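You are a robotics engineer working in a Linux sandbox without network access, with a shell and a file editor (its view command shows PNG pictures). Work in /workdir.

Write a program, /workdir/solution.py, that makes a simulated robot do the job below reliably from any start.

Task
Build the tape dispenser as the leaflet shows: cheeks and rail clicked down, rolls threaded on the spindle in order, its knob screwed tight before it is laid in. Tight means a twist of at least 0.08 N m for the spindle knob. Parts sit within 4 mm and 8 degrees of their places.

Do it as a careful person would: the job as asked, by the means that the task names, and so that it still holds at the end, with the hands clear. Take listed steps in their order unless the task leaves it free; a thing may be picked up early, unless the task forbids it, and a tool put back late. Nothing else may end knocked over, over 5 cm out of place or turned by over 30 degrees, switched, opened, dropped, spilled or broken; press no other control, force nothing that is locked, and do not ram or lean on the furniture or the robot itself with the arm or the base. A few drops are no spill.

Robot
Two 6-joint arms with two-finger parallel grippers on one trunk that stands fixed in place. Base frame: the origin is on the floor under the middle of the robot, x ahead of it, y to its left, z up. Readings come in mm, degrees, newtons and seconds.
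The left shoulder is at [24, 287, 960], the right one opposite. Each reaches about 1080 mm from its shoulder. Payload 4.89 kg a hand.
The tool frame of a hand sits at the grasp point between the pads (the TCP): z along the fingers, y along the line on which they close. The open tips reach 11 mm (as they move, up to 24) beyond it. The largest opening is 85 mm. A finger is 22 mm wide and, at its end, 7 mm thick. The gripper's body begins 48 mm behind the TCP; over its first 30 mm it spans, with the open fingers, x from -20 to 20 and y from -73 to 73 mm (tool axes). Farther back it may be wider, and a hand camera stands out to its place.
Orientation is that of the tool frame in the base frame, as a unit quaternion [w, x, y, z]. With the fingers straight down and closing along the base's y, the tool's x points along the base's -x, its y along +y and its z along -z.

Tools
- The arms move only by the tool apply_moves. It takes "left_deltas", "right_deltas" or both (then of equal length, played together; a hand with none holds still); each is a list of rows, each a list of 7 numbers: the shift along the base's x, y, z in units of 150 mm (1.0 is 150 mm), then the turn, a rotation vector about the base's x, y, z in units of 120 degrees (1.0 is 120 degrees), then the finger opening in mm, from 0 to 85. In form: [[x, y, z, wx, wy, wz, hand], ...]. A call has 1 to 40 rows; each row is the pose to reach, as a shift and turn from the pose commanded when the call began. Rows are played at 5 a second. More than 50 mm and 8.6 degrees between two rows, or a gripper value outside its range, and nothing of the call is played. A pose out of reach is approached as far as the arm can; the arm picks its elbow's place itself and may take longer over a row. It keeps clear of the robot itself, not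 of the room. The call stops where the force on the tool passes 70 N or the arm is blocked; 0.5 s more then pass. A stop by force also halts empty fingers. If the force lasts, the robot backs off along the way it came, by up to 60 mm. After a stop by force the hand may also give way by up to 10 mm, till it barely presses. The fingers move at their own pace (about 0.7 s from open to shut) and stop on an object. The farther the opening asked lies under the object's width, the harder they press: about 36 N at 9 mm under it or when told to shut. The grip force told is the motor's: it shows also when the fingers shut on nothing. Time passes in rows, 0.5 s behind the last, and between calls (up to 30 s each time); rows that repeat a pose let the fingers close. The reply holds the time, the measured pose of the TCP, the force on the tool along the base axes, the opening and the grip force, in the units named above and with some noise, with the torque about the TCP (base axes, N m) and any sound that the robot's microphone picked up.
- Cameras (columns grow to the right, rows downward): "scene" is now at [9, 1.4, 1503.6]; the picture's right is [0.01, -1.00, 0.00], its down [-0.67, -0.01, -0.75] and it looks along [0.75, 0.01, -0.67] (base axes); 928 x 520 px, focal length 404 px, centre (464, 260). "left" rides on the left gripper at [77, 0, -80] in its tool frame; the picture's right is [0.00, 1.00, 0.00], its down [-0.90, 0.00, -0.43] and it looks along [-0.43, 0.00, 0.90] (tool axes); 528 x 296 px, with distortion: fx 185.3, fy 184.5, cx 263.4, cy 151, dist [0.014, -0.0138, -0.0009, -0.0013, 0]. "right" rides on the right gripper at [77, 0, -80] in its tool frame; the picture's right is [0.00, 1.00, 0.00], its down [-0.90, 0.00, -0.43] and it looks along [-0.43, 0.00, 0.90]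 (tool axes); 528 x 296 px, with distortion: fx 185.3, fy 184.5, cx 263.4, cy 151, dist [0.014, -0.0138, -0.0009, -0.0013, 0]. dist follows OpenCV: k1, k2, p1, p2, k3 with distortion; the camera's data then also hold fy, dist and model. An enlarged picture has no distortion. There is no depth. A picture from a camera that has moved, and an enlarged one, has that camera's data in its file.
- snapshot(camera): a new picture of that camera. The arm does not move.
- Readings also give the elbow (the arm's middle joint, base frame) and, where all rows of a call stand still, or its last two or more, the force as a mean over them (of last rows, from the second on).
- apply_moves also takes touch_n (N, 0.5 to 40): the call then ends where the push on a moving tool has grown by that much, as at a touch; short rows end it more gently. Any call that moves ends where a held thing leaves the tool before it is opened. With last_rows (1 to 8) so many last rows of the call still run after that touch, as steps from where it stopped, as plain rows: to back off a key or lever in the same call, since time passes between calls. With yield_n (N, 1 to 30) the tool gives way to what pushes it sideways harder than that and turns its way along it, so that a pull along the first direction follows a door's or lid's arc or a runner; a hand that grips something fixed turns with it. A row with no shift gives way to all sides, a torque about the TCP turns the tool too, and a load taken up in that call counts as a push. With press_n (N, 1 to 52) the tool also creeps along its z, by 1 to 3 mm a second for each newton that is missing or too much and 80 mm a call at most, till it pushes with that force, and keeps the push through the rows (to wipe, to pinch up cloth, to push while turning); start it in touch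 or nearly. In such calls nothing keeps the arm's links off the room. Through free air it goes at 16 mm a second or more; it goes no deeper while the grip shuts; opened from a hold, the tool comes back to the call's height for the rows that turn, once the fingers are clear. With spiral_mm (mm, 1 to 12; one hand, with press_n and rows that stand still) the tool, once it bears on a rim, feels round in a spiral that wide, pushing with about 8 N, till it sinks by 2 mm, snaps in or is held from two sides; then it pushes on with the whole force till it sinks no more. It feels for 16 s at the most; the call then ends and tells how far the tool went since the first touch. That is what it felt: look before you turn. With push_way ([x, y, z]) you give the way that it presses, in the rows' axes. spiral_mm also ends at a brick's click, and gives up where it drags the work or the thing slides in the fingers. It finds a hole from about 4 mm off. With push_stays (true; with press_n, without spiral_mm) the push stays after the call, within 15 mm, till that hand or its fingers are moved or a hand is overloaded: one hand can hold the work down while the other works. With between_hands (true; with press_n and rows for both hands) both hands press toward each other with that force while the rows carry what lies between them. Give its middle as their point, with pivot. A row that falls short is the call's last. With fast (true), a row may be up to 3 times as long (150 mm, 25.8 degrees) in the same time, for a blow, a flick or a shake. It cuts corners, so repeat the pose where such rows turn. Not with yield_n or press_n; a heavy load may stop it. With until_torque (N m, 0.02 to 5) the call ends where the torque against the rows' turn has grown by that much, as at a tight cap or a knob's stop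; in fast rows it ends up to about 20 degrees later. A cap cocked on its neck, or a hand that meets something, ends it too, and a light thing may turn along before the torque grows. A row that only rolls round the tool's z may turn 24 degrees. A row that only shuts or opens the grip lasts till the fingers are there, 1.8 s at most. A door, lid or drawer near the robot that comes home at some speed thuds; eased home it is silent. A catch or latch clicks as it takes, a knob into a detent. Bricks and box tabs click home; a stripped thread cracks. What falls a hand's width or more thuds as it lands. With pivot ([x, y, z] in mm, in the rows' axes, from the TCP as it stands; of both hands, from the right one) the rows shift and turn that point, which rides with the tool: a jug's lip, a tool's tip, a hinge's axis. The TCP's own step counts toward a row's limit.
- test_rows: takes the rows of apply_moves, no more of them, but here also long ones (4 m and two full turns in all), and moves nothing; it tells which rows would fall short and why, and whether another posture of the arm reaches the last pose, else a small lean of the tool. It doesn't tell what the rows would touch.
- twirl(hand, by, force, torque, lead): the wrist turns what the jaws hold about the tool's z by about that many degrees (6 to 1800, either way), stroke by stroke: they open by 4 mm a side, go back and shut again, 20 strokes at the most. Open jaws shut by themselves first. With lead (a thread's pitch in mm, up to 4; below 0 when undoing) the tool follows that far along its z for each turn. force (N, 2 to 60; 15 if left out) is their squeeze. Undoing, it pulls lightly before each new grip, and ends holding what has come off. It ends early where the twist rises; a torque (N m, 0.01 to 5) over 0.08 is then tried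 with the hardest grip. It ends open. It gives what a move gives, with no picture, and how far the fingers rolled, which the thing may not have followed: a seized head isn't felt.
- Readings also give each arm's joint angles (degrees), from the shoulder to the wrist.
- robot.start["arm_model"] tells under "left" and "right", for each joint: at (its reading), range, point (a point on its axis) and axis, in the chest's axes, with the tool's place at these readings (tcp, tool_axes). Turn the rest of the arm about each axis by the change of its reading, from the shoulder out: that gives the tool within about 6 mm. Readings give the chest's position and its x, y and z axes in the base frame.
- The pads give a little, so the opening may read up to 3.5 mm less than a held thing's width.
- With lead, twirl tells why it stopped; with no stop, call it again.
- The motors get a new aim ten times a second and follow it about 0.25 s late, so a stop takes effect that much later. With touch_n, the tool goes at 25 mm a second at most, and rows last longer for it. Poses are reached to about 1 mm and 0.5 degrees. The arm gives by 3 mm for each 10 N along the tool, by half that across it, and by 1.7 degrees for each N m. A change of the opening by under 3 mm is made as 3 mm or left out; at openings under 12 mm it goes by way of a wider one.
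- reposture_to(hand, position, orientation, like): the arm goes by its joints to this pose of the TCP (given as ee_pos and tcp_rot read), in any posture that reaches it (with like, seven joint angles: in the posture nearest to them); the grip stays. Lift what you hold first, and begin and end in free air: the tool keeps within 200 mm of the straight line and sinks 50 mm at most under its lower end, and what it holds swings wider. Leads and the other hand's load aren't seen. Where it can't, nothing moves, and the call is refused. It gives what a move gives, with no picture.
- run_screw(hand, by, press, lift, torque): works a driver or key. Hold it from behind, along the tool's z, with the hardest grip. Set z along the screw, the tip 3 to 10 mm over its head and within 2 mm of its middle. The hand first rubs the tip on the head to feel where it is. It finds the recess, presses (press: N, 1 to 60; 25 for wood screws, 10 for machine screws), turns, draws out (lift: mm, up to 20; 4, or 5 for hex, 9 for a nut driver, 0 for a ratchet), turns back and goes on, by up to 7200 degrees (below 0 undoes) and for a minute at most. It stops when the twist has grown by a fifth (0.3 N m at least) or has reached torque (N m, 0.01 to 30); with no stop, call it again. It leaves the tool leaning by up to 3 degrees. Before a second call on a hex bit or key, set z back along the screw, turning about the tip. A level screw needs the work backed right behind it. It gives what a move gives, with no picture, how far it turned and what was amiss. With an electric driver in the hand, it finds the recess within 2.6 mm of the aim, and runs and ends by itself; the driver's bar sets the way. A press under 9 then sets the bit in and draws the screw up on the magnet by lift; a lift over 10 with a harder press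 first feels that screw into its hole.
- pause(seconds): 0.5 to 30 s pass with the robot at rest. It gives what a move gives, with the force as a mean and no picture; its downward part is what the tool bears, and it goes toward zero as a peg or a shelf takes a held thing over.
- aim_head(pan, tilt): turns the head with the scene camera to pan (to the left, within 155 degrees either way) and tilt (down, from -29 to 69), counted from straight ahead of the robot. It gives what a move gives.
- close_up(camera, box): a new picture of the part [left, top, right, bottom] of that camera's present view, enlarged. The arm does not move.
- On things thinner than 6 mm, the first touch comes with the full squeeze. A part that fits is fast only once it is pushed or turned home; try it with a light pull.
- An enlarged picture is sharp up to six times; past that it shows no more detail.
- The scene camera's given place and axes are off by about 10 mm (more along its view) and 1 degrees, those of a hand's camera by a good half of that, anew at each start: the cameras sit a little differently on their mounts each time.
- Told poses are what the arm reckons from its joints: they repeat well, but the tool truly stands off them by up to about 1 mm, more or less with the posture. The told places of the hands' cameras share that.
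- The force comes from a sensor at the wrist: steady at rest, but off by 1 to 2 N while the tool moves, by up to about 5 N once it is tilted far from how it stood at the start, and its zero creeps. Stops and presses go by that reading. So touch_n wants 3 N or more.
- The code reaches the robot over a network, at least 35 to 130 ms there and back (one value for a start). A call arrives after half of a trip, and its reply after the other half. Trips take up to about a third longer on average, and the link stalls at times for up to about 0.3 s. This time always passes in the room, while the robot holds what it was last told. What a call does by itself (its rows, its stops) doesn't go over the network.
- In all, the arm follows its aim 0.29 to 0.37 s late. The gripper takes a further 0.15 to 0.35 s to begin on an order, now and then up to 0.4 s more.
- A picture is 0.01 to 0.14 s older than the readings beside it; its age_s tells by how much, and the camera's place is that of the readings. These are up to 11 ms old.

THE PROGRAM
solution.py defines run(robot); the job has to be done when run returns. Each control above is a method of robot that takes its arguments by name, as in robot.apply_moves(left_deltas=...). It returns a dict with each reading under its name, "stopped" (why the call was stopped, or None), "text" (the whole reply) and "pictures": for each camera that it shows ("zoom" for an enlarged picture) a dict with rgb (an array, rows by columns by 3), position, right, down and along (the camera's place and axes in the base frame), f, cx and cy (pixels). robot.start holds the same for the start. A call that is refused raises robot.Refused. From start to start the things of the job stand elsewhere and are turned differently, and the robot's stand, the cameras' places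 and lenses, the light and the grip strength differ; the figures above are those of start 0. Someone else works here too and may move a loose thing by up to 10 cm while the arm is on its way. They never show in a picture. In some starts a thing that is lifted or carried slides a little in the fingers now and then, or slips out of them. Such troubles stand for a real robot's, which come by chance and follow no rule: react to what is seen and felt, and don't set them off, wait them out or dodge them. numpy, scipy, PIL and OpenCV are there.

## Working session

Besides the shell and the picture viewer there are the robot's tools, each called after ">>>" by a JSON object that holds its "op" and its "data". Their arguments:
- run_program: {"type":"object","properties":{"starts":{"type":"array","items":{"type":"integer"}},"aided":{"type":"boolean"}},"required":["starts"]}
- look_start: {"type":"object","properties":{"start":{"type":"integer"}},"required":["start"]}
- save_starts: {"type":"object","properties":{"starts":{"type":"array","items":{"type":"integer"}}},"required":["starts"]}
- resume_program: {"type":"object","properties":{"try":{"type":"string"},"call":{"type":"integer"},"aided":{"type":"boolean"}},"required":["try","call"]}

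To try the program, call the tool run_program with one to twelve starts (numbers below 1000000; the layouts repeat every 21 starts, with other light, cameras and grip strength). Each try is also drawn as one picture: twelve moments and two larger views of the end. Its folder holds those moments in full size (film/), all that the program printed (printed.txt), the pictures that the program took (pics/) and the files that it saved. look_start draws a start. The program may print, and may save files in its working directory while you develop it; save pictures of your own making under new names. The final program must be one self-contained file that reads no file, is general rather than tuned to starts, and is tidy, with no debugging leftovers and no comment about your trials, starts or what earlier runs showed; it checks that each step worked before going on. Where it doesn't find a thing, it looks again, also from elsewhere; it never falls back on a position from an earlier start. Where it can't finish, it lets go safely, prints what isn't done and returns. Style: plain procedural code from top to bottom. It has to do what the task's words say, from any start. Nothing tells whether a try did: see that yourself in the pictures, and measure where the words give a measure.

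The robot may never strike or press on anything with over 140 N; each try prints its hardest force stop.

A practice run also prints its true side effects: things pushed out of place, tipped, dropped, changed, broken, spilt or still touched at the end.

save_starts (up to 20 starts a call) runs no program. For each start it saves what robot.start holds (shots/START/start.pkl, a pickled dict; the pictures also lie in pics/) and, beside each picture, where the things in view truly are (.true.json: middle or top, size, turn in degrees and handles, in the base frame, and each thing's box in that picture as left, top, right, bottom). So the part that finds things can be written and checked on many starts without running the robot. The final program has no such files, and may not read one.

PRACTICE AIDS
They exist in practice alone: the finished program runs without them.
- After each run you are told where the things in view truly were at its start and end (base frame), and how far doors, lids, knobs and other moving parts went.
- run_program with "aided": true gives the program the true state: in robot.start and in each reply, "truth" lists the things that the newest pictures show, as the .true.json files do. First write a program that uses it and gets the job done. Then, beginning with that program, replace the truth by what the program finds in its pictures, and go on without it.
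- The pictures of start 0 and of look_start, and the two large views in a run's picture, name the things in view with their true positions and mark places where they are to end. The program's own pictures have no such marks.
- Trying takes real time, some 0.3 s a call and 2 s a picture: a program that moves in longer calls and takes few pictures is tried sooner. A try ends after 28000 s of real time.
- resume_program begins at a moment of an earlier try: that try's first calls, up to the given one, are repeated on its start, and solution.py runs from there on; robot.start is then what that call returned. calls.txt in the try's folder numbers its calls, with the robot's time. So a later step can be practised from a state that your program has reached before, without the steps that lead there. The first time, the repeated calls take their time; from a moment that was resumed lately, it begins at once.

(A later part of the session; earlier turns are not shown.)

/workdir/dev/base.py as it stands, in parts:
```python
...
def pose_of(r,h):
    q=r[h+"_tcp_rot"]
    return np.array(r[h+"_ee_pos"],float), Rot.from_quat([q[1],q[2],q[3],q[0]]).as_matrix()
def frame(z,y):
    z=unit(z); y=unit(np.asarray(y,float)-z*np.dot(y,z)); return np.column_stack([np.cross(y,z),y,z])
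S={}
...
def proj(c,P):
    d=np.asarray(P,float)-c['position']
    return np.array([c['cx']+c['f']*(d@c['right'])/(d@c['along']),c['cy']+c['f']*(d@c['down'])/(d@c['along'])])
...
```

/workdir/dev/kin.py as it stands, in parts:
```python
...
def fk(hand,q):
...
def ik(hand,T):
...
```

View /workdir/tmp/m.png

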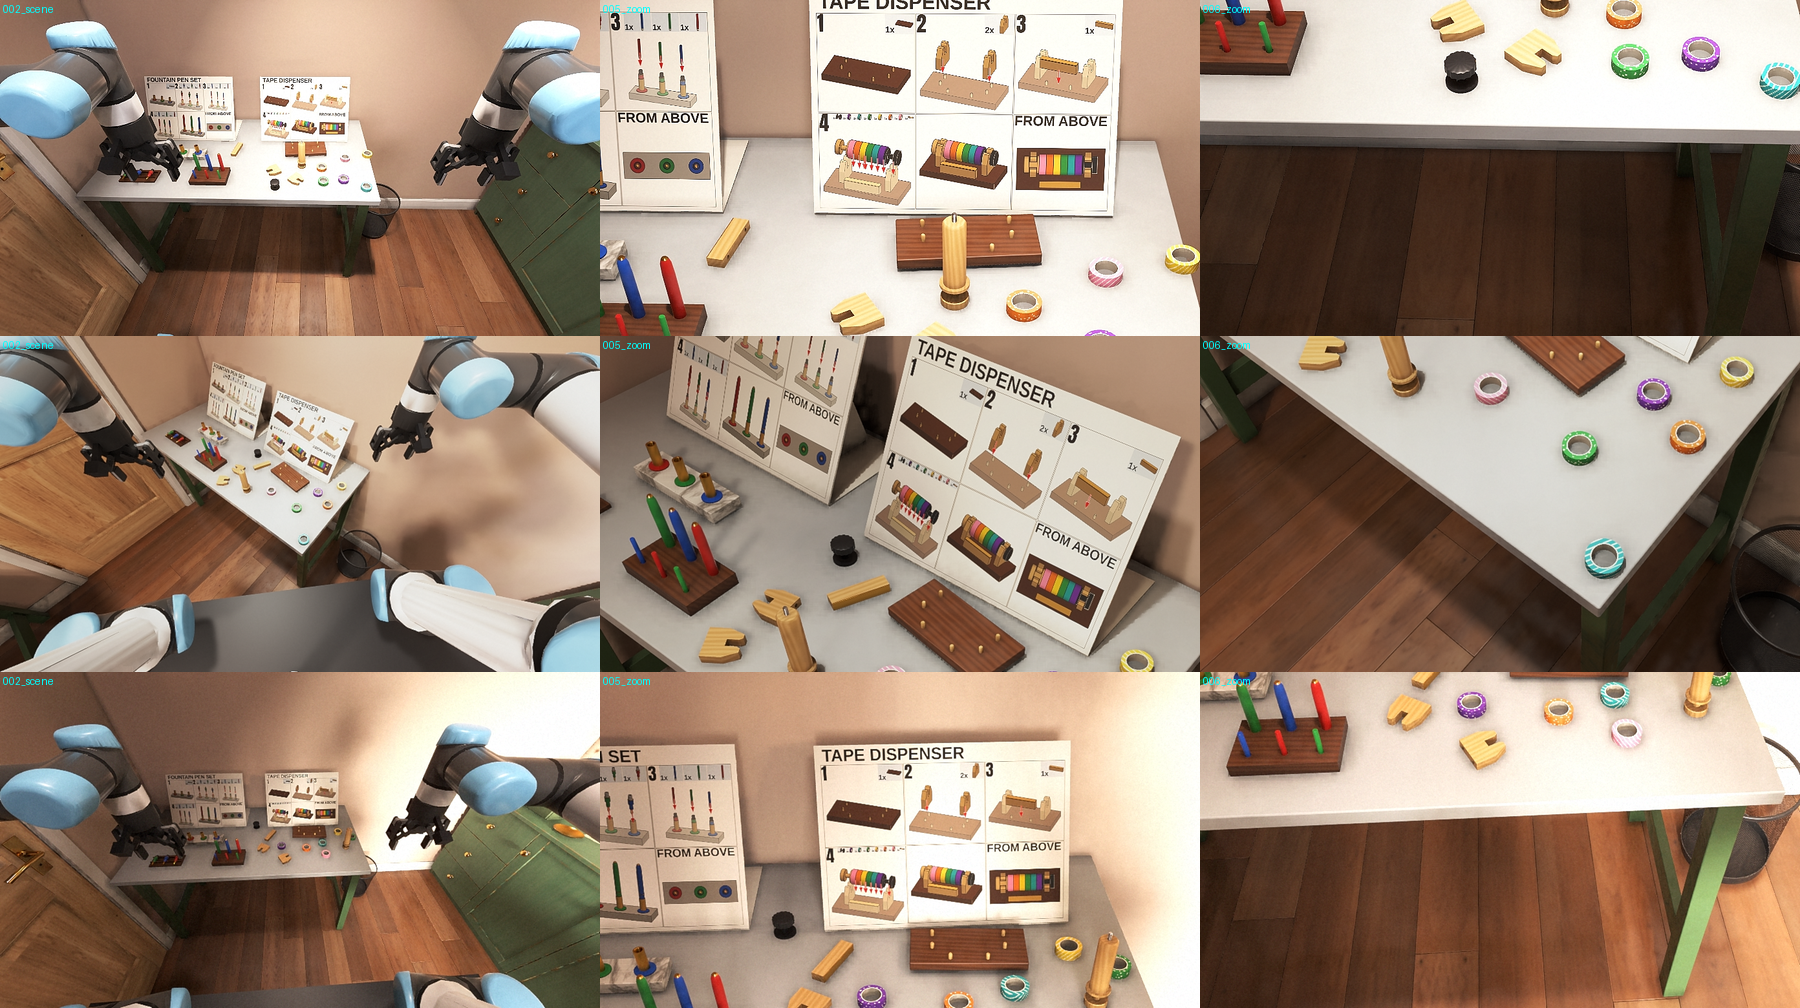

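```bash
cd /workdir; cat dev/base.py dev/kin.py > solution.py; cat >> solution.py <<'EOF'
def rows_for(h,T0,Ts,g):
    return [[*map(float,(T[:3,3]-T0[:3,3])/150),*map(float,Rot.from_matrix(T[:3,:3]@T0[:3,:3].T).as_rotvec(degrees=True)/120),g] for T in Ts]
def T_of(r,h):
    T=np.eye(4); T[:3,3],T[:3,:3]=pose_of(r,h); return T
def jm(robot,h,q1,g=85):
    T0=T_of(S['r'],h); q0=ik(h,T0); n=25
    S['r']=robot.apply_moves(**{h+'_deltas':rows_for(h,T0,[fk(h,q0+(q1-q0)*k/n) for k in range(1,n+1)],g)})
def run(robot):
    S['r']=robot.start
    park=np.array([-8,-22,112,90,90,-8.])
    for h in ('left','right'): jm(robot,h,park)
    r=robot.snapshot(camera='scene'); c=r['pictures']['scene']
    th=r['truth']['things'] if isinstance(r['truth'],dict) else r['truth']
    base=[t for t in th if t['name']=='dispenser base'][0]
    turned=[t for t in th if t['name']=='red pen barrel'][0]['yaw']==135
    P=np.array(base['centre'])+([-60,60,0] if turned else [-90,0,0])
    u=proj(c,P); k=c['f']/400
    for dx in (-1,0,1):
        for dy in (-1,0,1):
            x,y=u[0]+dx*170*k,u[1]+dy*90*k
            robot.close_up(camera='scene',box=[float(v) for v in (x-116*k,y-65*k,x+116*k,y+65*k)])
    log=[]
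    for h in ('left','right'):
        T=np.eye(4); T[:3,:3]=frame([-0.35,0,-1],[0,1,0]); T[:3,3]=[P[0]-110,P[1]+(30 if h=='left' else -30),930]
        jm(robot,h,ik(h,T))
        for g in (85,50,16):
            S['r']=robot.apply_moves(**{h+'_deltas':[[0,0,0,0,0,0,g]]*5})
            p=robot.close_up(camera=h,box=[143,150,383,285] if g==85 else [173,160,353,261])['pictures']['zoom']
            log.append((h,g,S['r'][h+'_finger_gap'],p))
        robot.snapshot(camera=h)
        jm(robot,h,park)
    pickle.dump(log,open('fingers.pkl','wb'))
    pickle.dump(th,open('truth.pkl','wb'))
EOF
```

```text
(no output)
```

>>> {"op": "run_program", "data": {"starts": [0,1,2,3,4,5,6,7,8,9], "aided": true}}

```text
start 0: the program crashed; ended at 12 s after 3 calls; force stops 0; side effects: none; picture: runs/006_start0/film.png
truly, at the start (base frame, mm): dispenser base middle [968.0, 4.0, 755.0], turned -85.0 degrees; tape spindle middle [859.0, 18.0, 809.0], turned -135.0 degrees; pink tape roll middle [912.0, -177.0, 747.0], turned 11.0 degrees; orange tape roll middle [845.0, -69.0, 747.0], turned -108.0 degrees; yellow tape roll middle [940.0, -280.0, 747.0], turned 46.0 degrees; green tape roll middle [759.0, -73.0, 747.0], turned 88.0 degrees; teal tape roll middle [731.0, -243.0, 747.0], turned 18.0 degrees; purple tape roll middle [773.0, -157.0, 747.0], turned -5.0 degrees; dispenser cheek middle [823.0, 139.0, 747.0], turned 111.0 degrees; dispenser cheek middle [770.0, 38.0, 747.0], turned -143.0 degrees; tape rail middle [966.0, 326.0, 747.0], turned 169.0 degrees; spindle knob middle [730.0, 123.0, 756.0], turned -52.0 degrees; green ink cartridge middle [755.0, 350.0, 775.0], turned -180.0 degrees; red pen barrel middle [805.0, 350.0, 805.0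], turned 180.0 degrees; red ink cartridge middle [755.0, 400.0, 775.0], turned -180.0 degrees; blue pen barrel middle [805.0, 400.0, 805.0], turned 180.0 degrees
truly, at the end (base frame, mm): dispenser base middle [968.0, 4.0, 755.0], turned -85.0 degrees; tape spindle middle [859.0, 18.0, 809.0], turned -135.0 degrees; pink tape roll middle [912.0, -177.0, 747.0], turned 11.0 degrees; orange tape roll middle [845.0, -69.0, 747.0], turned -108.0 degrees; yellow tape roll middle [940.0, -280.0, 747.0], turned 46.0 degrees; green tape roll middle [759.0, -73.0, 747.0], turned 88.0 degrees; teal tape roll middle [731.0, -243.0, 747.0], turned 18.0 degrees; purple tape roll middle [773.0, -157.0, 747.0], turned -5.0 degrees; dispenser cheek middle [823.0, 139.0, 747.0], turned 111.0 degrees; dispenser cheek middle [770.0, 38.0, 747.0], turned -143.0 degrees; tape rail middle [966.0, 326.0, 747.0], turned 169.0 degrees; spindle knob middle [730.0, 123.0, 756.0], turned -52.0 degrees
Traceback (most recent call last):
  File "solution.py", line 75, in run
    turned=[t for t in th if t['name']=='red pen barrel'][0]['yaw']==135
           ~~~~~~~~~~~~~~~~~~~~~~~~~~~~~~~~~~~~~~~~~~~~~~^^^
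IndexError: list index out of range

start 1: the program crashed; ended at 11 s after 3 calls; force stops 0; side effects: none; picture: runs/006_start1/film.png
truly, at the start (base frame, mm): dispenser base middle [803.0, -88.0, 755.0], turned -177.0 degrees; tape spindle middle [669.0, 133.0, 809.0], turned 91.0 degrees; pink tape roll middle [1075.0, -371.0, 747.0], turned 62.0 degrees; orange tape roll middle [722.0, 12.0, 747.0], turned 148.0 degrees; yellow tape roll middle [913.0, -206.0, 747.0], turned 4.0 degrees; green tape roll middle [748.0, -208.0, 747.0], turned -80.0 degrees; teal tape roll middle [838.0, -247.0, 747.0], turned -91.0 degrees; purple tape roll middle [745.0, -295.0, 747.0], turned -4.0 degrees; dispenser cheek middle [815.0, 131.0, 747.0], turned 132.0 degrees; dispenser cheek middle [922.0, 21.0, 747.0], turned -141.0 degrees; tape rail middle [735.0, 133.0, 747.0], turned 100.0 degrees; spindle knob middle [797.0, 51.0, 756.0], turned 112.0 degrees; green ink cartridge middle [705.0, 250.0, 775.0], turned -180.0 degrees; red pen barrel middle [755.0, 250.0, 805.0], turned 180.0 degrees; red ink cartridge middle [705.0, 300.0, 775.0], turned -180.0 degrees; blue pen barrel middle [755.0, 300.0, 805.0], turned 180.0 degrees
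truly, at the end (base frame, mm): dispenser base middle [803.0, -88.0, 755.0], turned -177.0 degrees; tape spindle middle [669.0, 133.0, 809.0], turned 91.0 degrees; pink tape roll middle [1075.0, -371.0, 747.0], turned 62.0 degrees; orange tape roll middle [722.0, 12.0, 747.0], turned 148.0 degrees; yellow tape roll middle [913.0, -206.0, 747.0], turned 4.0 degrees; green tape roll middle [748.0, -208.0, 747.0], turned -80.0 degrees; teal tape roll middle [838.0, -247.0, 747.0], turned -91.0 degrees; purple tape roll middle [745.0, -295.0, 747.0], turned -4.0 degrees; dispenser cheek middle [815.0, 131.0, 747.0], turned 132.0 degrees; dispenser cheek middle [922.0, 21.0, 747.0], turned -141.0 degrees; tape rail middle [735.0, 133.0, 747.0], turned 100.0 degrees; spindle knob middle [797.0, 51.0, 756.0], turned 112.0 degrees; blue ink cartridge middle [705.0, 350.0, 775.0], turned -180.0 degrees
Traceback (most recent call last):
  File "solution.py", line 75, in run
    turned=[t for t in th if t['name']=='red pen barrel'][0]['yaw']==135
           ~~~~~~~~~~~~~~~~~~~~~~~~~~~~~~~~~~~~~~~~~~~~~~^^^
IndexError: list index out of range

start 2: the program crashed; ended at 12 s after 3 calls; force stops 0; side effects: none; picture: runs/006_start2/film.png
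truly, at the start (base frame, mm): dispenser base middle [845.0, -63.0, 755.0], turned 82.0 degrees; tape spindle middle [746.0, -85.0, 809.0], turned 82.0 degrees; pink tape roll middle [1002.0, -243.0, 747.0], turned 35.0 degrees; orange tape roll middle [735.0, 34.0, 747.0], turned -97.0 degrees; yellow tape roll middle [854.0, -236.0, 747.0], turned 73.0 degrees; green tape roll middle [686.0, 137.0, 747.0], turned 39.0 degrees; teal tape roll middle [750.0, -229.0, 747.0], turned 14.0 degrees; purple tape roll middle [672.0, -213.0, 747.0], turned -109.0 degrees; dispenser cheek middle [1044.0, 264.0, 747.0], turned 72.0 degrees; dispenser cheek middle [733.0, 256.0, 747.0], turned -1.0 degrees; tape rail middle [868.0, 183.0, 747.0], turned 109.0 degrees; spindle knob middle [744.0, -157.0, 756.0], turned 40.0 degrees; green ink cartridge middle [705.0, 350.0, 775.0], turned 180.0 degrees; red pen barrel middle [755.0, 350.0, 805.0], turned 180.0 degrees; red ink cartridge middle [705.0, 400.0, 775.0], turned 180.0 degrees; blue pen barrel middle [755.0, 400.0, 805.0], turned 180.0 degrees
truly, at the end (base frame, mm): dispenser base middle [845.0, -63.0, 755.0], turned 82.0 degrees; tape spindle middle [746.0, -85.0, 809.0], turned 82.0 degrees; pink tape roll middle [1002.0, -243.0, 747.0], turned 35.0 degrees; orange tape roll middle [735.0, 34.0, 747.0], turned -97.0 degrees; yellow tape roll middle [854.0, -236.0, 747.0], turned 73.0 degrees; green tape roll middle [686.0, 137.0, 747.0], turned 39.0 degrees; teal tape roll middle [750.0, -229.0, 747.0], turned 14.0 degrees; purple tape roll middle [672.0, -213.0, 747.0], turned -109.0 degrees; dispenser cheek middle [1044.0, 264.0, 747.0], turned 72.0 degrees; dispenser cheek middle [733.0, 256.0, 747.0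], turned -1.0 degrees; tape rail middle [868.0, 183.0, 747.0], turned 109.0 degrees; spindle knob middle [744.0, -157.0, 756.0], turned 40.0 degrees; green ink cartridge middle [705.0, 350.0, 775.0], turned 180.0 degrees
Traceback (most recent call last):
  File "solution.py", line 75, in run
    turned=[t for t in th if t['name']=='red pen barrel'][0]['yaw']==135
           ~~~~~~~~~~~~~~~~~~~~~~~~~~~~~~~~~~~~~~~~~~~~~~^^^
IndexError: list index out of range

start 3: the program crashed; ended at 11 s after 3 calls; force stops 0; side effects: none; picture: runs/006_start3/film.png
truly, at the start (base frame, mm): dispenser base middle [702.0, -65.0, 755.0], turned -143.0 degrees; tape spindle middle [645.0, 143.0, 809.0], turned 173.0 degrees; pink tape roll middle [624.0, 29.0, 747.0], turned -99.0 degrees; orange tape roll middle [514.0, -217.0, 747.0], turned 117.0 degrees; yellow tape roll middle [615.0, -306.0, 747.0], turned 77.0 degrees; green tape roll middle [513.0, -77.0, 747.0], turned -141.0 degrees; teal tape roll middle [357.0, -87.0, 747.0], turned -27.0 degrees; purple tape roll middle [589.0, -186.0, 747.0], turned 131.0 degrees; dispenser cheek middle [716.0, 256.0, 747.0], turned -111.0 degrees; dispenser cheek middle [787.0, 190.0, 747.0], turned 43.0 degrees; tape rail middle [801.0, 68.0, 747.0], turned -69.0 degrees; spindle knob middle [886.0, 89.0, 756.0], turned 57.0 degrees; leaflet middle [856.0, -159.0, 873.0], turned -134.0 degrees; red pen barrel middle [852.0, 279.0, 805.0], turned 135.0 degrees; green ink cartridge middle [817.0, 315.0, 775.0], turned 135.0 degrees
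truly, at the end (base frame, mm): dispenser base middle [702.0, -65.0, 755.0], turned -143.0 degrees; tape spindle middle [645.0, 143.0, 809.0], turned 173.0 degrees; pink tape roll middle [624.0, 29.0, 747.0], turned -99.0 degrees; orange tape roll middle [514.0, -217.0, 747.0], turned 117.0 degrees; yellow tape roll middle [615.0, -306.0, 747.0], turned 77.0 degrees; green tape roll middle [513.0, -77.0, 747.0], turned -141.0 degrees; teal tape roll middle [357.0, -87.0, 747.0], turned -27.0 degrees; purple tape roll middle [589.0, -186.0, 747.0], turned 131.0 degrees; dispenser cheek middle [716.0, 256.0, 747.0], turned -111.0 degrees; dispenser cheek middle [787.0, 190.0, 747.0], turned 43.0 degrees; tape rail middle [801.0, 68.0, 747.0], turned -69.0 degrees; spindle knob middle [886.0, 89.0, 756.0], turned 57.0 degrees
Traceback (most recent call last):
  File "solution.py", line 75, in run
    turned=[t for t in th if t['name']=='red pen barrel'][0]['yaw']==135
           ~~~~~~~~~~~~~~~~~~~~~~~~~~~~~~~~~~~~~~~~~~~~~~^^^
IndexError: list index out of range

start 4: the program crashed; ended at 12 s after 3 calls; force stops 0; side effects: none; picture: runs/006_start4/film.png
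truly, at the start (base frame, mm): dispenser base middle [863.0, 118.0, 755.0], turned -90.0 degrees; tape spindle middle [834.0, 276.0, 809.0], turned -180.0 degrees; pink tape roll middle [875.0, -154.0, 747.0], turned 85.0 degrees; orange tape roll middle [740.0, 47.0, 747.0], turned -75.0 degrees; yellow tape roll middle [907.0, -62.0, 747.0], turned -139.0 degrees; green tape roll middle [824.0, -20.0, 747.0], turned 171.0 degrees; teal tape roll middle [796.0, -118.0, 747.0], turned 54.0 degrees; purple tape roll middle [727.0, -31.0, 747.0], turned 42.0 degrees; dispenser cheek middle [920.0, 313.0, 747.0], turned -64.0 degrees; dispenser cheek middle [695.0, 133.0, 747.0], turned 157.0 degrees; tape rail middle [697.0, 210.0, 747.0], turned 164.0 degrees; spindle knob middle [837.0, 385.0, 756.0], turned 58.0 degrees; green ink cartridge middle [705.0, 450.0, 775.0], turned 180.0 degrees; red pen barrel middle [755.0, 450.0, 805.0], turned 180.0 degrees; red ink cartridge middle [705.0, 500.0, 775.0], turned 180.0 degrees; blue pen barrel middle [755.0, 500.0, 805.0], turned 180.0 degrees
truly, at the end (base frame, mm): dispenser base middle [863.0, 118.0, 755.0], turned -90.0 degrees; tape spindle middle [834.0, 276.0, 809.0], turned -180.0 degrees; pink tape roll middle [875.0, -154.0, 747.0], turned 85.0 degrees; orange tape roll middle [740.0, 47.0, 747.0], turned -75.0 degrees; yellow tape roll middle [907.0, -62.0, 747.0], turned -139.0 degrees; green tape roll middle [824.0, -20.0, 747.0], turned 171.0 degrees; teal tape roll middle [796.0, -118.0, 747.0], turned 54.0 degrees; purple tape roll middle [727.0, -31.0, 747.0], turned 42.0 degrees; dispenser cheek middle [920.0, 313.0, 747.0], turned -64.0 degrees; dispenser cheek middle [695.0, 133.0, 747.0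], turned 157.0 degrees; tape rail middle [697.0, 210.0, 747.0], turned 164.0 degrees; spindle knob middle [837.0, 385.0, 756.0], turned 58.0 degrees
Traceback (most recent call last):
  File "solution.py", line 75, in run
    turned=[t for t in th if t['name']=='red pen barrel'][0]['yaw']==135
           ~~~~~~~~~~~~~~~~~~~~~~~~~~~~~~~~~~~~~~~~~~~~~~^^^
IndexError: list index out of range

start 5: the program crashed; ended at 12 s after 3 calls; force stops 0; side effects: none; picture: runs/006_start5/film.png
truly, at the start (base frame, mm): dispenser base middle [900.0, 59.0, 755.0], turned -88.0 degrees; tape spindle middle [722.0, 214.0, 809.0], turned 133.0 degrees; pink tape roll middle [696.0, -147.0, 747.0], turned -38.0 degrees; orange tape roll middle [844.0, -224.0, 747.0], turned 104.0 degrees; yellow tape roll middle [1018.0, -258.0, 747.0], turned 66.0 degrees; green tape roll middle [759.0, 114.0, 747.0], turned 138.0 degrees; teal tape roll middle [771.0, -250.0, 747.0], turned -106.0 degrees; purple tape roll middle [925.0, -123.0, 747.0], turned 169.0 degrees; dispenser cheek middle [786.0, -82.0, 747.0], turned -82.0 degrees; dispenser cheek middle [903.0, 290.0, 747.0], turned 69.0 degrees; tape rail middle [775.0, 37.0, 747.0], turned 1.0 degrees; spindle knob middle [700.0, -24.0, 756.0], turned 76.0 degrees; red pen barrel middle [755.0, 350.0, 805.0], turned 180.0 degrees; green ink cartridge middle [705.0, 350.0, 775.0], turned 180.0 degrees; blue pen barrel middle [755.0, 400.0, 805.0], turned 180.0 degrees; red ink cartridge middle [705.0, 400.0, 775.0], turned 180.0 degrees
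truly, at the end (base frame, mm): dispenser base middle [900.0, 59.0, 755.0], turned -88.0 degrees; tape spindle middle [722.0, 214.0, 809.0], turned 133.0 degrees; pink tape roll middle [696.0, -147.0, 747.0], turned -38.0 degrees; orange tape roll middle [844.0, -224.0, 747.0], turned 104.0 degrees; yellow tape roll middle [1018.0, -258.0, 747.0], turned 66.0 degrees; green tape roll middle [759.0, 114.0, 747.0], turned 138.0 degrees; teal tape roll middle [771.0, -250.0, 747.0], turned -106.0 degrees; purple tape roll middle [925.0, -123.0, 747.0], turned 169.0 degrees; dispenser cheek middle [786.0, -82.0, 747.0], turned -82.0 degrees; dispenser cheek middle [903.0, 290.0, 747.0], turned 69.0 degrees; tape rail middle [775.0, 37.0, 747.0], turned 1.0 degrees; spindle knob middle [700.0, -24.0, 756.0], turned 76.0 degrees; green ink cartridge middle [705.0, 350.0, 775.0], turned 180.0 degrees
Traceback (most recent call last):
  File "solution.py", line 75, in run
    turned=[t for t in th if t['name']=='red pen barrel'][0]['yaw']==135
           ~~~~~~~~~~~~~~~~~~~~~~~~~~~~~~~~~~~~~~~~~~~~~~^^^
IndexError: list index out of range

start 6: the program crashed; ended at 12 s after 3 calls; force stops 0; side effects: none; picture: runs/006_start6/film.png
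truly, at the start (base frame, mm): dispenser base middle [671.0, -1.0, 755.0], turned -136.0 degrees; tape spindle middle [785.0, 122.0, 809.0], turned -61.0 degrees; pink tape roll middle [374.0, 37.0, 747.0], turned -136.0 degrees; orange tape roll middle [366.0, -44.0, 747.0], turned 37.0 degrees; yellow tape roll middle [505.0, -182.0, 747.0], turned 92.0 degrees; green tape roll middle [509.0, -47.0, 747.0], turned 150.0 degrees; teal tape roll middle [470.0, 56.0, 747.0], turned -8.0 degrees; purple tape roll middle [564.0, -140.0, 747.0], turned 141.0 degrees; dispenser cheek middle [886.0, 197.0, 747.0], turned 44.0 degrees; dispenser cheek middle [523.0, 195.0, 747.0], turned 169.0 degrees; tape rail middle [575.0, 47.0, 747.0], turned 48.0 degrees; spindle knob middle [623.0, 156.0, 756.0], turned -26.0 degrees; red pen barrel middle [781.0, 350.0, 805.0], turned 135.0 degrees; green ink cartridge middle [746.0, 385.0, 775.0], turned 135.0 degrees; blue pen barrel middle [817.0, 385.0, 805.0], turned 135.0 degrees; leaflet middle [773.0, -123.0, 873.0], turned -135.0 degrees
truly, at the end (base frame, mm): dispenser base middle [671.0, -1.0, 755.0], turned -136.0 degrees; tape spindle middle [785.0, 122.0, 809.0], turned -61.0 degrees; pink tape roll middle [374.0, 37.0, 747.0], turned -136.0 degrees; orange tape roll middle [366.0, -44.0, 747.0], turned 37.0 degrees; yellow tape roll middle [505.0, -182.0, 747.0], turned 92.0 degrees; green tape roll middle [509.0, -47.0, 747.0], turned 150.0 degrees; teal tape roll middle [470.0, 56.0, 747.0], turned -8.0 degrees; purple tape roll middle [564.0, -140.0, 747.0], turned 141.0 degrees; dispenser cheek middle [886.0, 197.0, 747.0], turned 44.0 degrees; dispenser cheek middle [523.0, 195.0, 747.0], turned 169.0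 degrees; tape rail middle [575.0, 47.0, 747.0], turned 48.0 degrees; spindle knob middle [623.0, 156.0, 756.0], turned -26.0 degrees
Traceback (most recent call last):
  File "solution.py", line 75, in run
    turned=[t for t in th if t['name']=='red pen barrel'][0]['yaw']==135
           ~~~~~~~~~~~~~~~~~~~~~~~~~~~~~~~~~~~~~~~~~~~~~~^^^
IndexError: list index out of range

start 7: the program crashed; ended at 12 s after 3 calls; force stops 0; side effects: none; picture: runs/006_start7/film.png
truly, at the start (base frame, mm): dispenser base middle [905.0, -117.0, 755.0], turned -93.0 degrees; tape spindle middle [781.0, -301.0, 809.0], turned 154.0 degrees; pink tape roll middle [730.0, -186.0, 747.0], turned -121.0 degrees; orange tape roll middle [780.0, -91.0, 747.0], turned 145.0 degrees; yellow tape roll middle [903.0, -283.0, 747.0], turned -4.0 degrees; green tape roll middle [854.0, -352.0, 747.0], turned 108.0 degrees; teal tape roll middle [812.0, -181.0, 747.0], turned 96.0 degrees; purple tape roll middle [802.0, 41.0, 747.0], turned -31.0 degrees; dispenser cheek middle [713.0, 23.0, 747.0], turned -73.0 degrees; dispenser cheek middle [790.0, 138.0, 747.0], turned 139.0 degrees; tape rail middle [893.0, 103.0, 747.0], turned -29.0 degrees; spindle knob middle [979.0, 189.0, 756.0], turned 100.0 degrees; red pen barrel middle [755.0, 250.0, 805.0], turned 180.0 degrees; green ink cartridge middle [705.0, 250.0, 775.0], turned 180.0 degrees; blue pen barrel middle [755.0, 300.0, 805.0], turned 180.0 degrees; red ink cartridge middle [705.0, 300.0, 775.0], turned 180.0 degrees
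truly, at the end (base frame, mm): dispenser base middle [905.0, -117.0, 755.0], turned -93.0 degrees; tape spindle middle [781.0, -301.0, 809.0], turned 154.0 degrees; pink tape roll middle [730.0, -186.0, 747.0], turned -121.0 degrees; orange tape roll middle [780.0, -91.0, 747.0], turned 145.0 degrees; yellow tape roll middle [903.0, -283.0, 747.0], turned -4.0 degrees; green tape roll middle [854.0, -352.0, 747.0], turned 108.0 degrees; teal tape roll middle [812.0, -181.0, 747.0], turned 96.0 degrees; purple tape roll middle [802.0, 41.0, 747.0], turned -31.0 degrees; dispenser cheek middle [713.0, 23.0, 747.0], turned -73.0 degrees; dispenser cheek middle [790.0, 138.0, 747.0], turned 139.0 degrees; tape rail middle [893.0, 103.0, 747.0], turned -29.0 degrees; spindle knob middle [979.0, 189.0, 756.0], turned 100.0 degrees; blue ink cartridge middle [705.0, 350.0, 775.0], turned 180.0 degrees
Traceback (most recent call last):
  File "solution.py", line 75, in run
    turned=[t for t in th if t['name']=='red pen barrel'][0]['yaw']==135
           ~~~~~~~~~~~~~~~~~~~~~~~~~~~~~~~~~~~~~~~~~~~~~~^^^
IndexError: list index out of range

start 8: the program crashed; ended at 11 s after 3 calls; force stops 0; side effects: none; picture: runs/006_start8/film.png
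truly, at the start (base frame, mm): dispenser base middle [920.0, -77.0, 755.0], turned -87.0 degrees; tape spindle middle [681.0, -278.0, 809.0], turned 89.0 degrees; pink tape roll middle [812.0, -335.0, 747.0], turned 89.0 degrees; orange tape roll middle [701.0, -351.0, 747.0], turned 152.0 degrees; yellow tape roll middle [774.0, -133.0, 747.0], turned -83.0 degrees; green tape roll middle [769.0, -242.0, 747.0], turned -19.0 degrees; teal tape roll middle [785.0, -62.0, 747.0], turned 60.0 degrees; purple tape roll middle [910.0, -307.0, 747.0], turned -178.0 degrees; dispenser cheek middle [782.0, 30.0, 747.0], turned -173.0 degrees; dispenser cheek middle [893.0, 228.0, 747.0], turned 179.0 degrees; tape rail middle [915.0, 92.0, 747.0], turned -112.0 degrees; spindle knob middle [688.0, 4.0, 756.0], turned 41.0 degrees; red pen barrel middle [755.0, 250.0, 805.0], turned 180.0 degrees; green ink cartridge middle [705.0, 250.0, 775.0], turned -180.0 degrees; blue pen barrel middle [755.0, 300.0, 805.0], turned 180.0 degrees; red ink cartridge middle [705.0, 300.0, 775.0], turned -180.0 degrees
truly, at the end (base frame, mm): dispenser base middle [920.0, -77.0, 755.0], turned -87.0 degrees; tape spindle middle [681.0, -278.0, 809.0], turned 89.0 degrees; pink tape roll middle [812.0, -335.0, 747.0], turned 89.0 degrees; orange tape roll middle [701.0, -351.0, 747.0], turned 152.0 degrees; yellow tape roll middle [774.0, -133.0, 747.0], turned -83.0 degrees; green tape roll middle [769.0, -242.0, 747.0], turned -19.0 degrees; teal tape roll middle [785.0, -62.0, 747.0], turned 60.0 degrees; purple tape roll middle [910.0, -307.0, 747.0], turned -178.0 degrees; dispenser cheek middle [782.0, 30.0, 747.0], turned -173.0 degrees; dispenser cheek middle [893.0,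 228.0, 747.0], turned 179.0 degrees; tape rail middle [915.0, 92.0, 747.0], turned -112.0 degrees; spindle knob middle [688.0, 4.0, 756.0], turned 41.0 degrees; blue ink cartridge middle [705.0, 350.0, 775.0], turned -180.0 degrees; red ink cartridge middle [705.0, 300.0, 775.0], turned -180.0 degrees
Traceback (most recent call last):
  File "solution.py", line 75, in run
    turned=[t for t in th if t['name']=='red pen barrel'][0]['yaw']==135
           ~~~~~~~~~~~~~~~~~~~~~~~~~~~~~~~~~~~~~~~~~~~~~~^^^
IndexError: list index out of range

start 9: the program crashed; ended at 12 s after 3 calls; force stops 0; side effects: none; picture: runs/006_start9/film.png
truly, at the start (base frame, mm): dispenser base middle [919.0, 29.0, 755.0], turned -95.0 degrees; tape spindle middle [807.0, 11.0, 809.0], turned -120.0 degrees; pink tape roll middle [686.0, -164.0, 747.0], turned 62.0 degrees; orange tape roll middle [783.0, -79.0, 747.0], turned -137.0 degrees; yellow tape roll middle [887.0, -165.0, 747.0], turned -28.0 degrees; green tape roll middle [812.0, -183.0, 747.0], turned -162.0 degrees; teal tape roll middle [674.0, 117.0, 747.0], turned 76.0 degrees; purple tape roll middle [679.0, -77.0, 747.0], turned -102.0 degrees; dispenser cheek middle [833.0, 321.0, 747.0], turned 44.0 degrees; dispenser cheek middle [765.0, 143.0, 747.0], turned -93.0 degrees; tape rail middle [877.0, 203.0, 747.0], turned 116.0 degrees; spindle knob middle [676.0, 9.0, 756.0], turned -145.0 degrees; red pen barrel middle [755.0, 400.0, 805.0], turned 180.0 degrees; green ink cartridge middle [705.0, 400.0, 775.0], turned 180.0 degrees; blue pen barrel middle [755.0, 450.0, 805.0], turned 180.0 degrees; red ink cartridge middle [705.0, 450.0, 775.0], turned 180.0 degrees
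truly, at the end (base frame, mm): dispenser base middle [919.0, 29.0, 755.0], turned -95.0 degrees; tape spindle middle [807.0, 11.0, 809.0], turned -120.0 degrees; pink tape roll middle [686.0, -164.0, 747.0], turned 62.0 degrees; orange tape roll middle [783.0, -79.0, 747.0], turned -137.0 degrees; yellow tape roll middle [887.0, -165.0, 747.0], turned -28.0 degrees; green tape roll middle [812.0, -183.0, 747.0], turned -162.0 degrees; teal tape roll middle [674.0, 117.0, 747.0], turned 76.0 degrees; purple tape roll middle [679.0, -77.0, 747.0], turned -102.0 degrees; dispenser cheek middle [833.0, 321.0, 747.0], turned 44.0 degrees; dispenser cheek middle [765.0, 143.0, 747.0], turned -93.0 degrees; tape rail middle [877.0, 203.0, 747.0], turned 116.0 degrees; spindle knob middle [676.0, 9.0, 756.0], turned -145.0 degrees
Traceback (most recent call last):
  File "solution.py", line 75, in run
    turned=[t for t in th if t['name']=='red pen barrel'][0]['yaw']==135
           ~~~~~~~~~~~~~~~~~~~~~~~~~~~~~~~~~~~~~~~~~~~~~~^^^
IndexError: list index out of range
```

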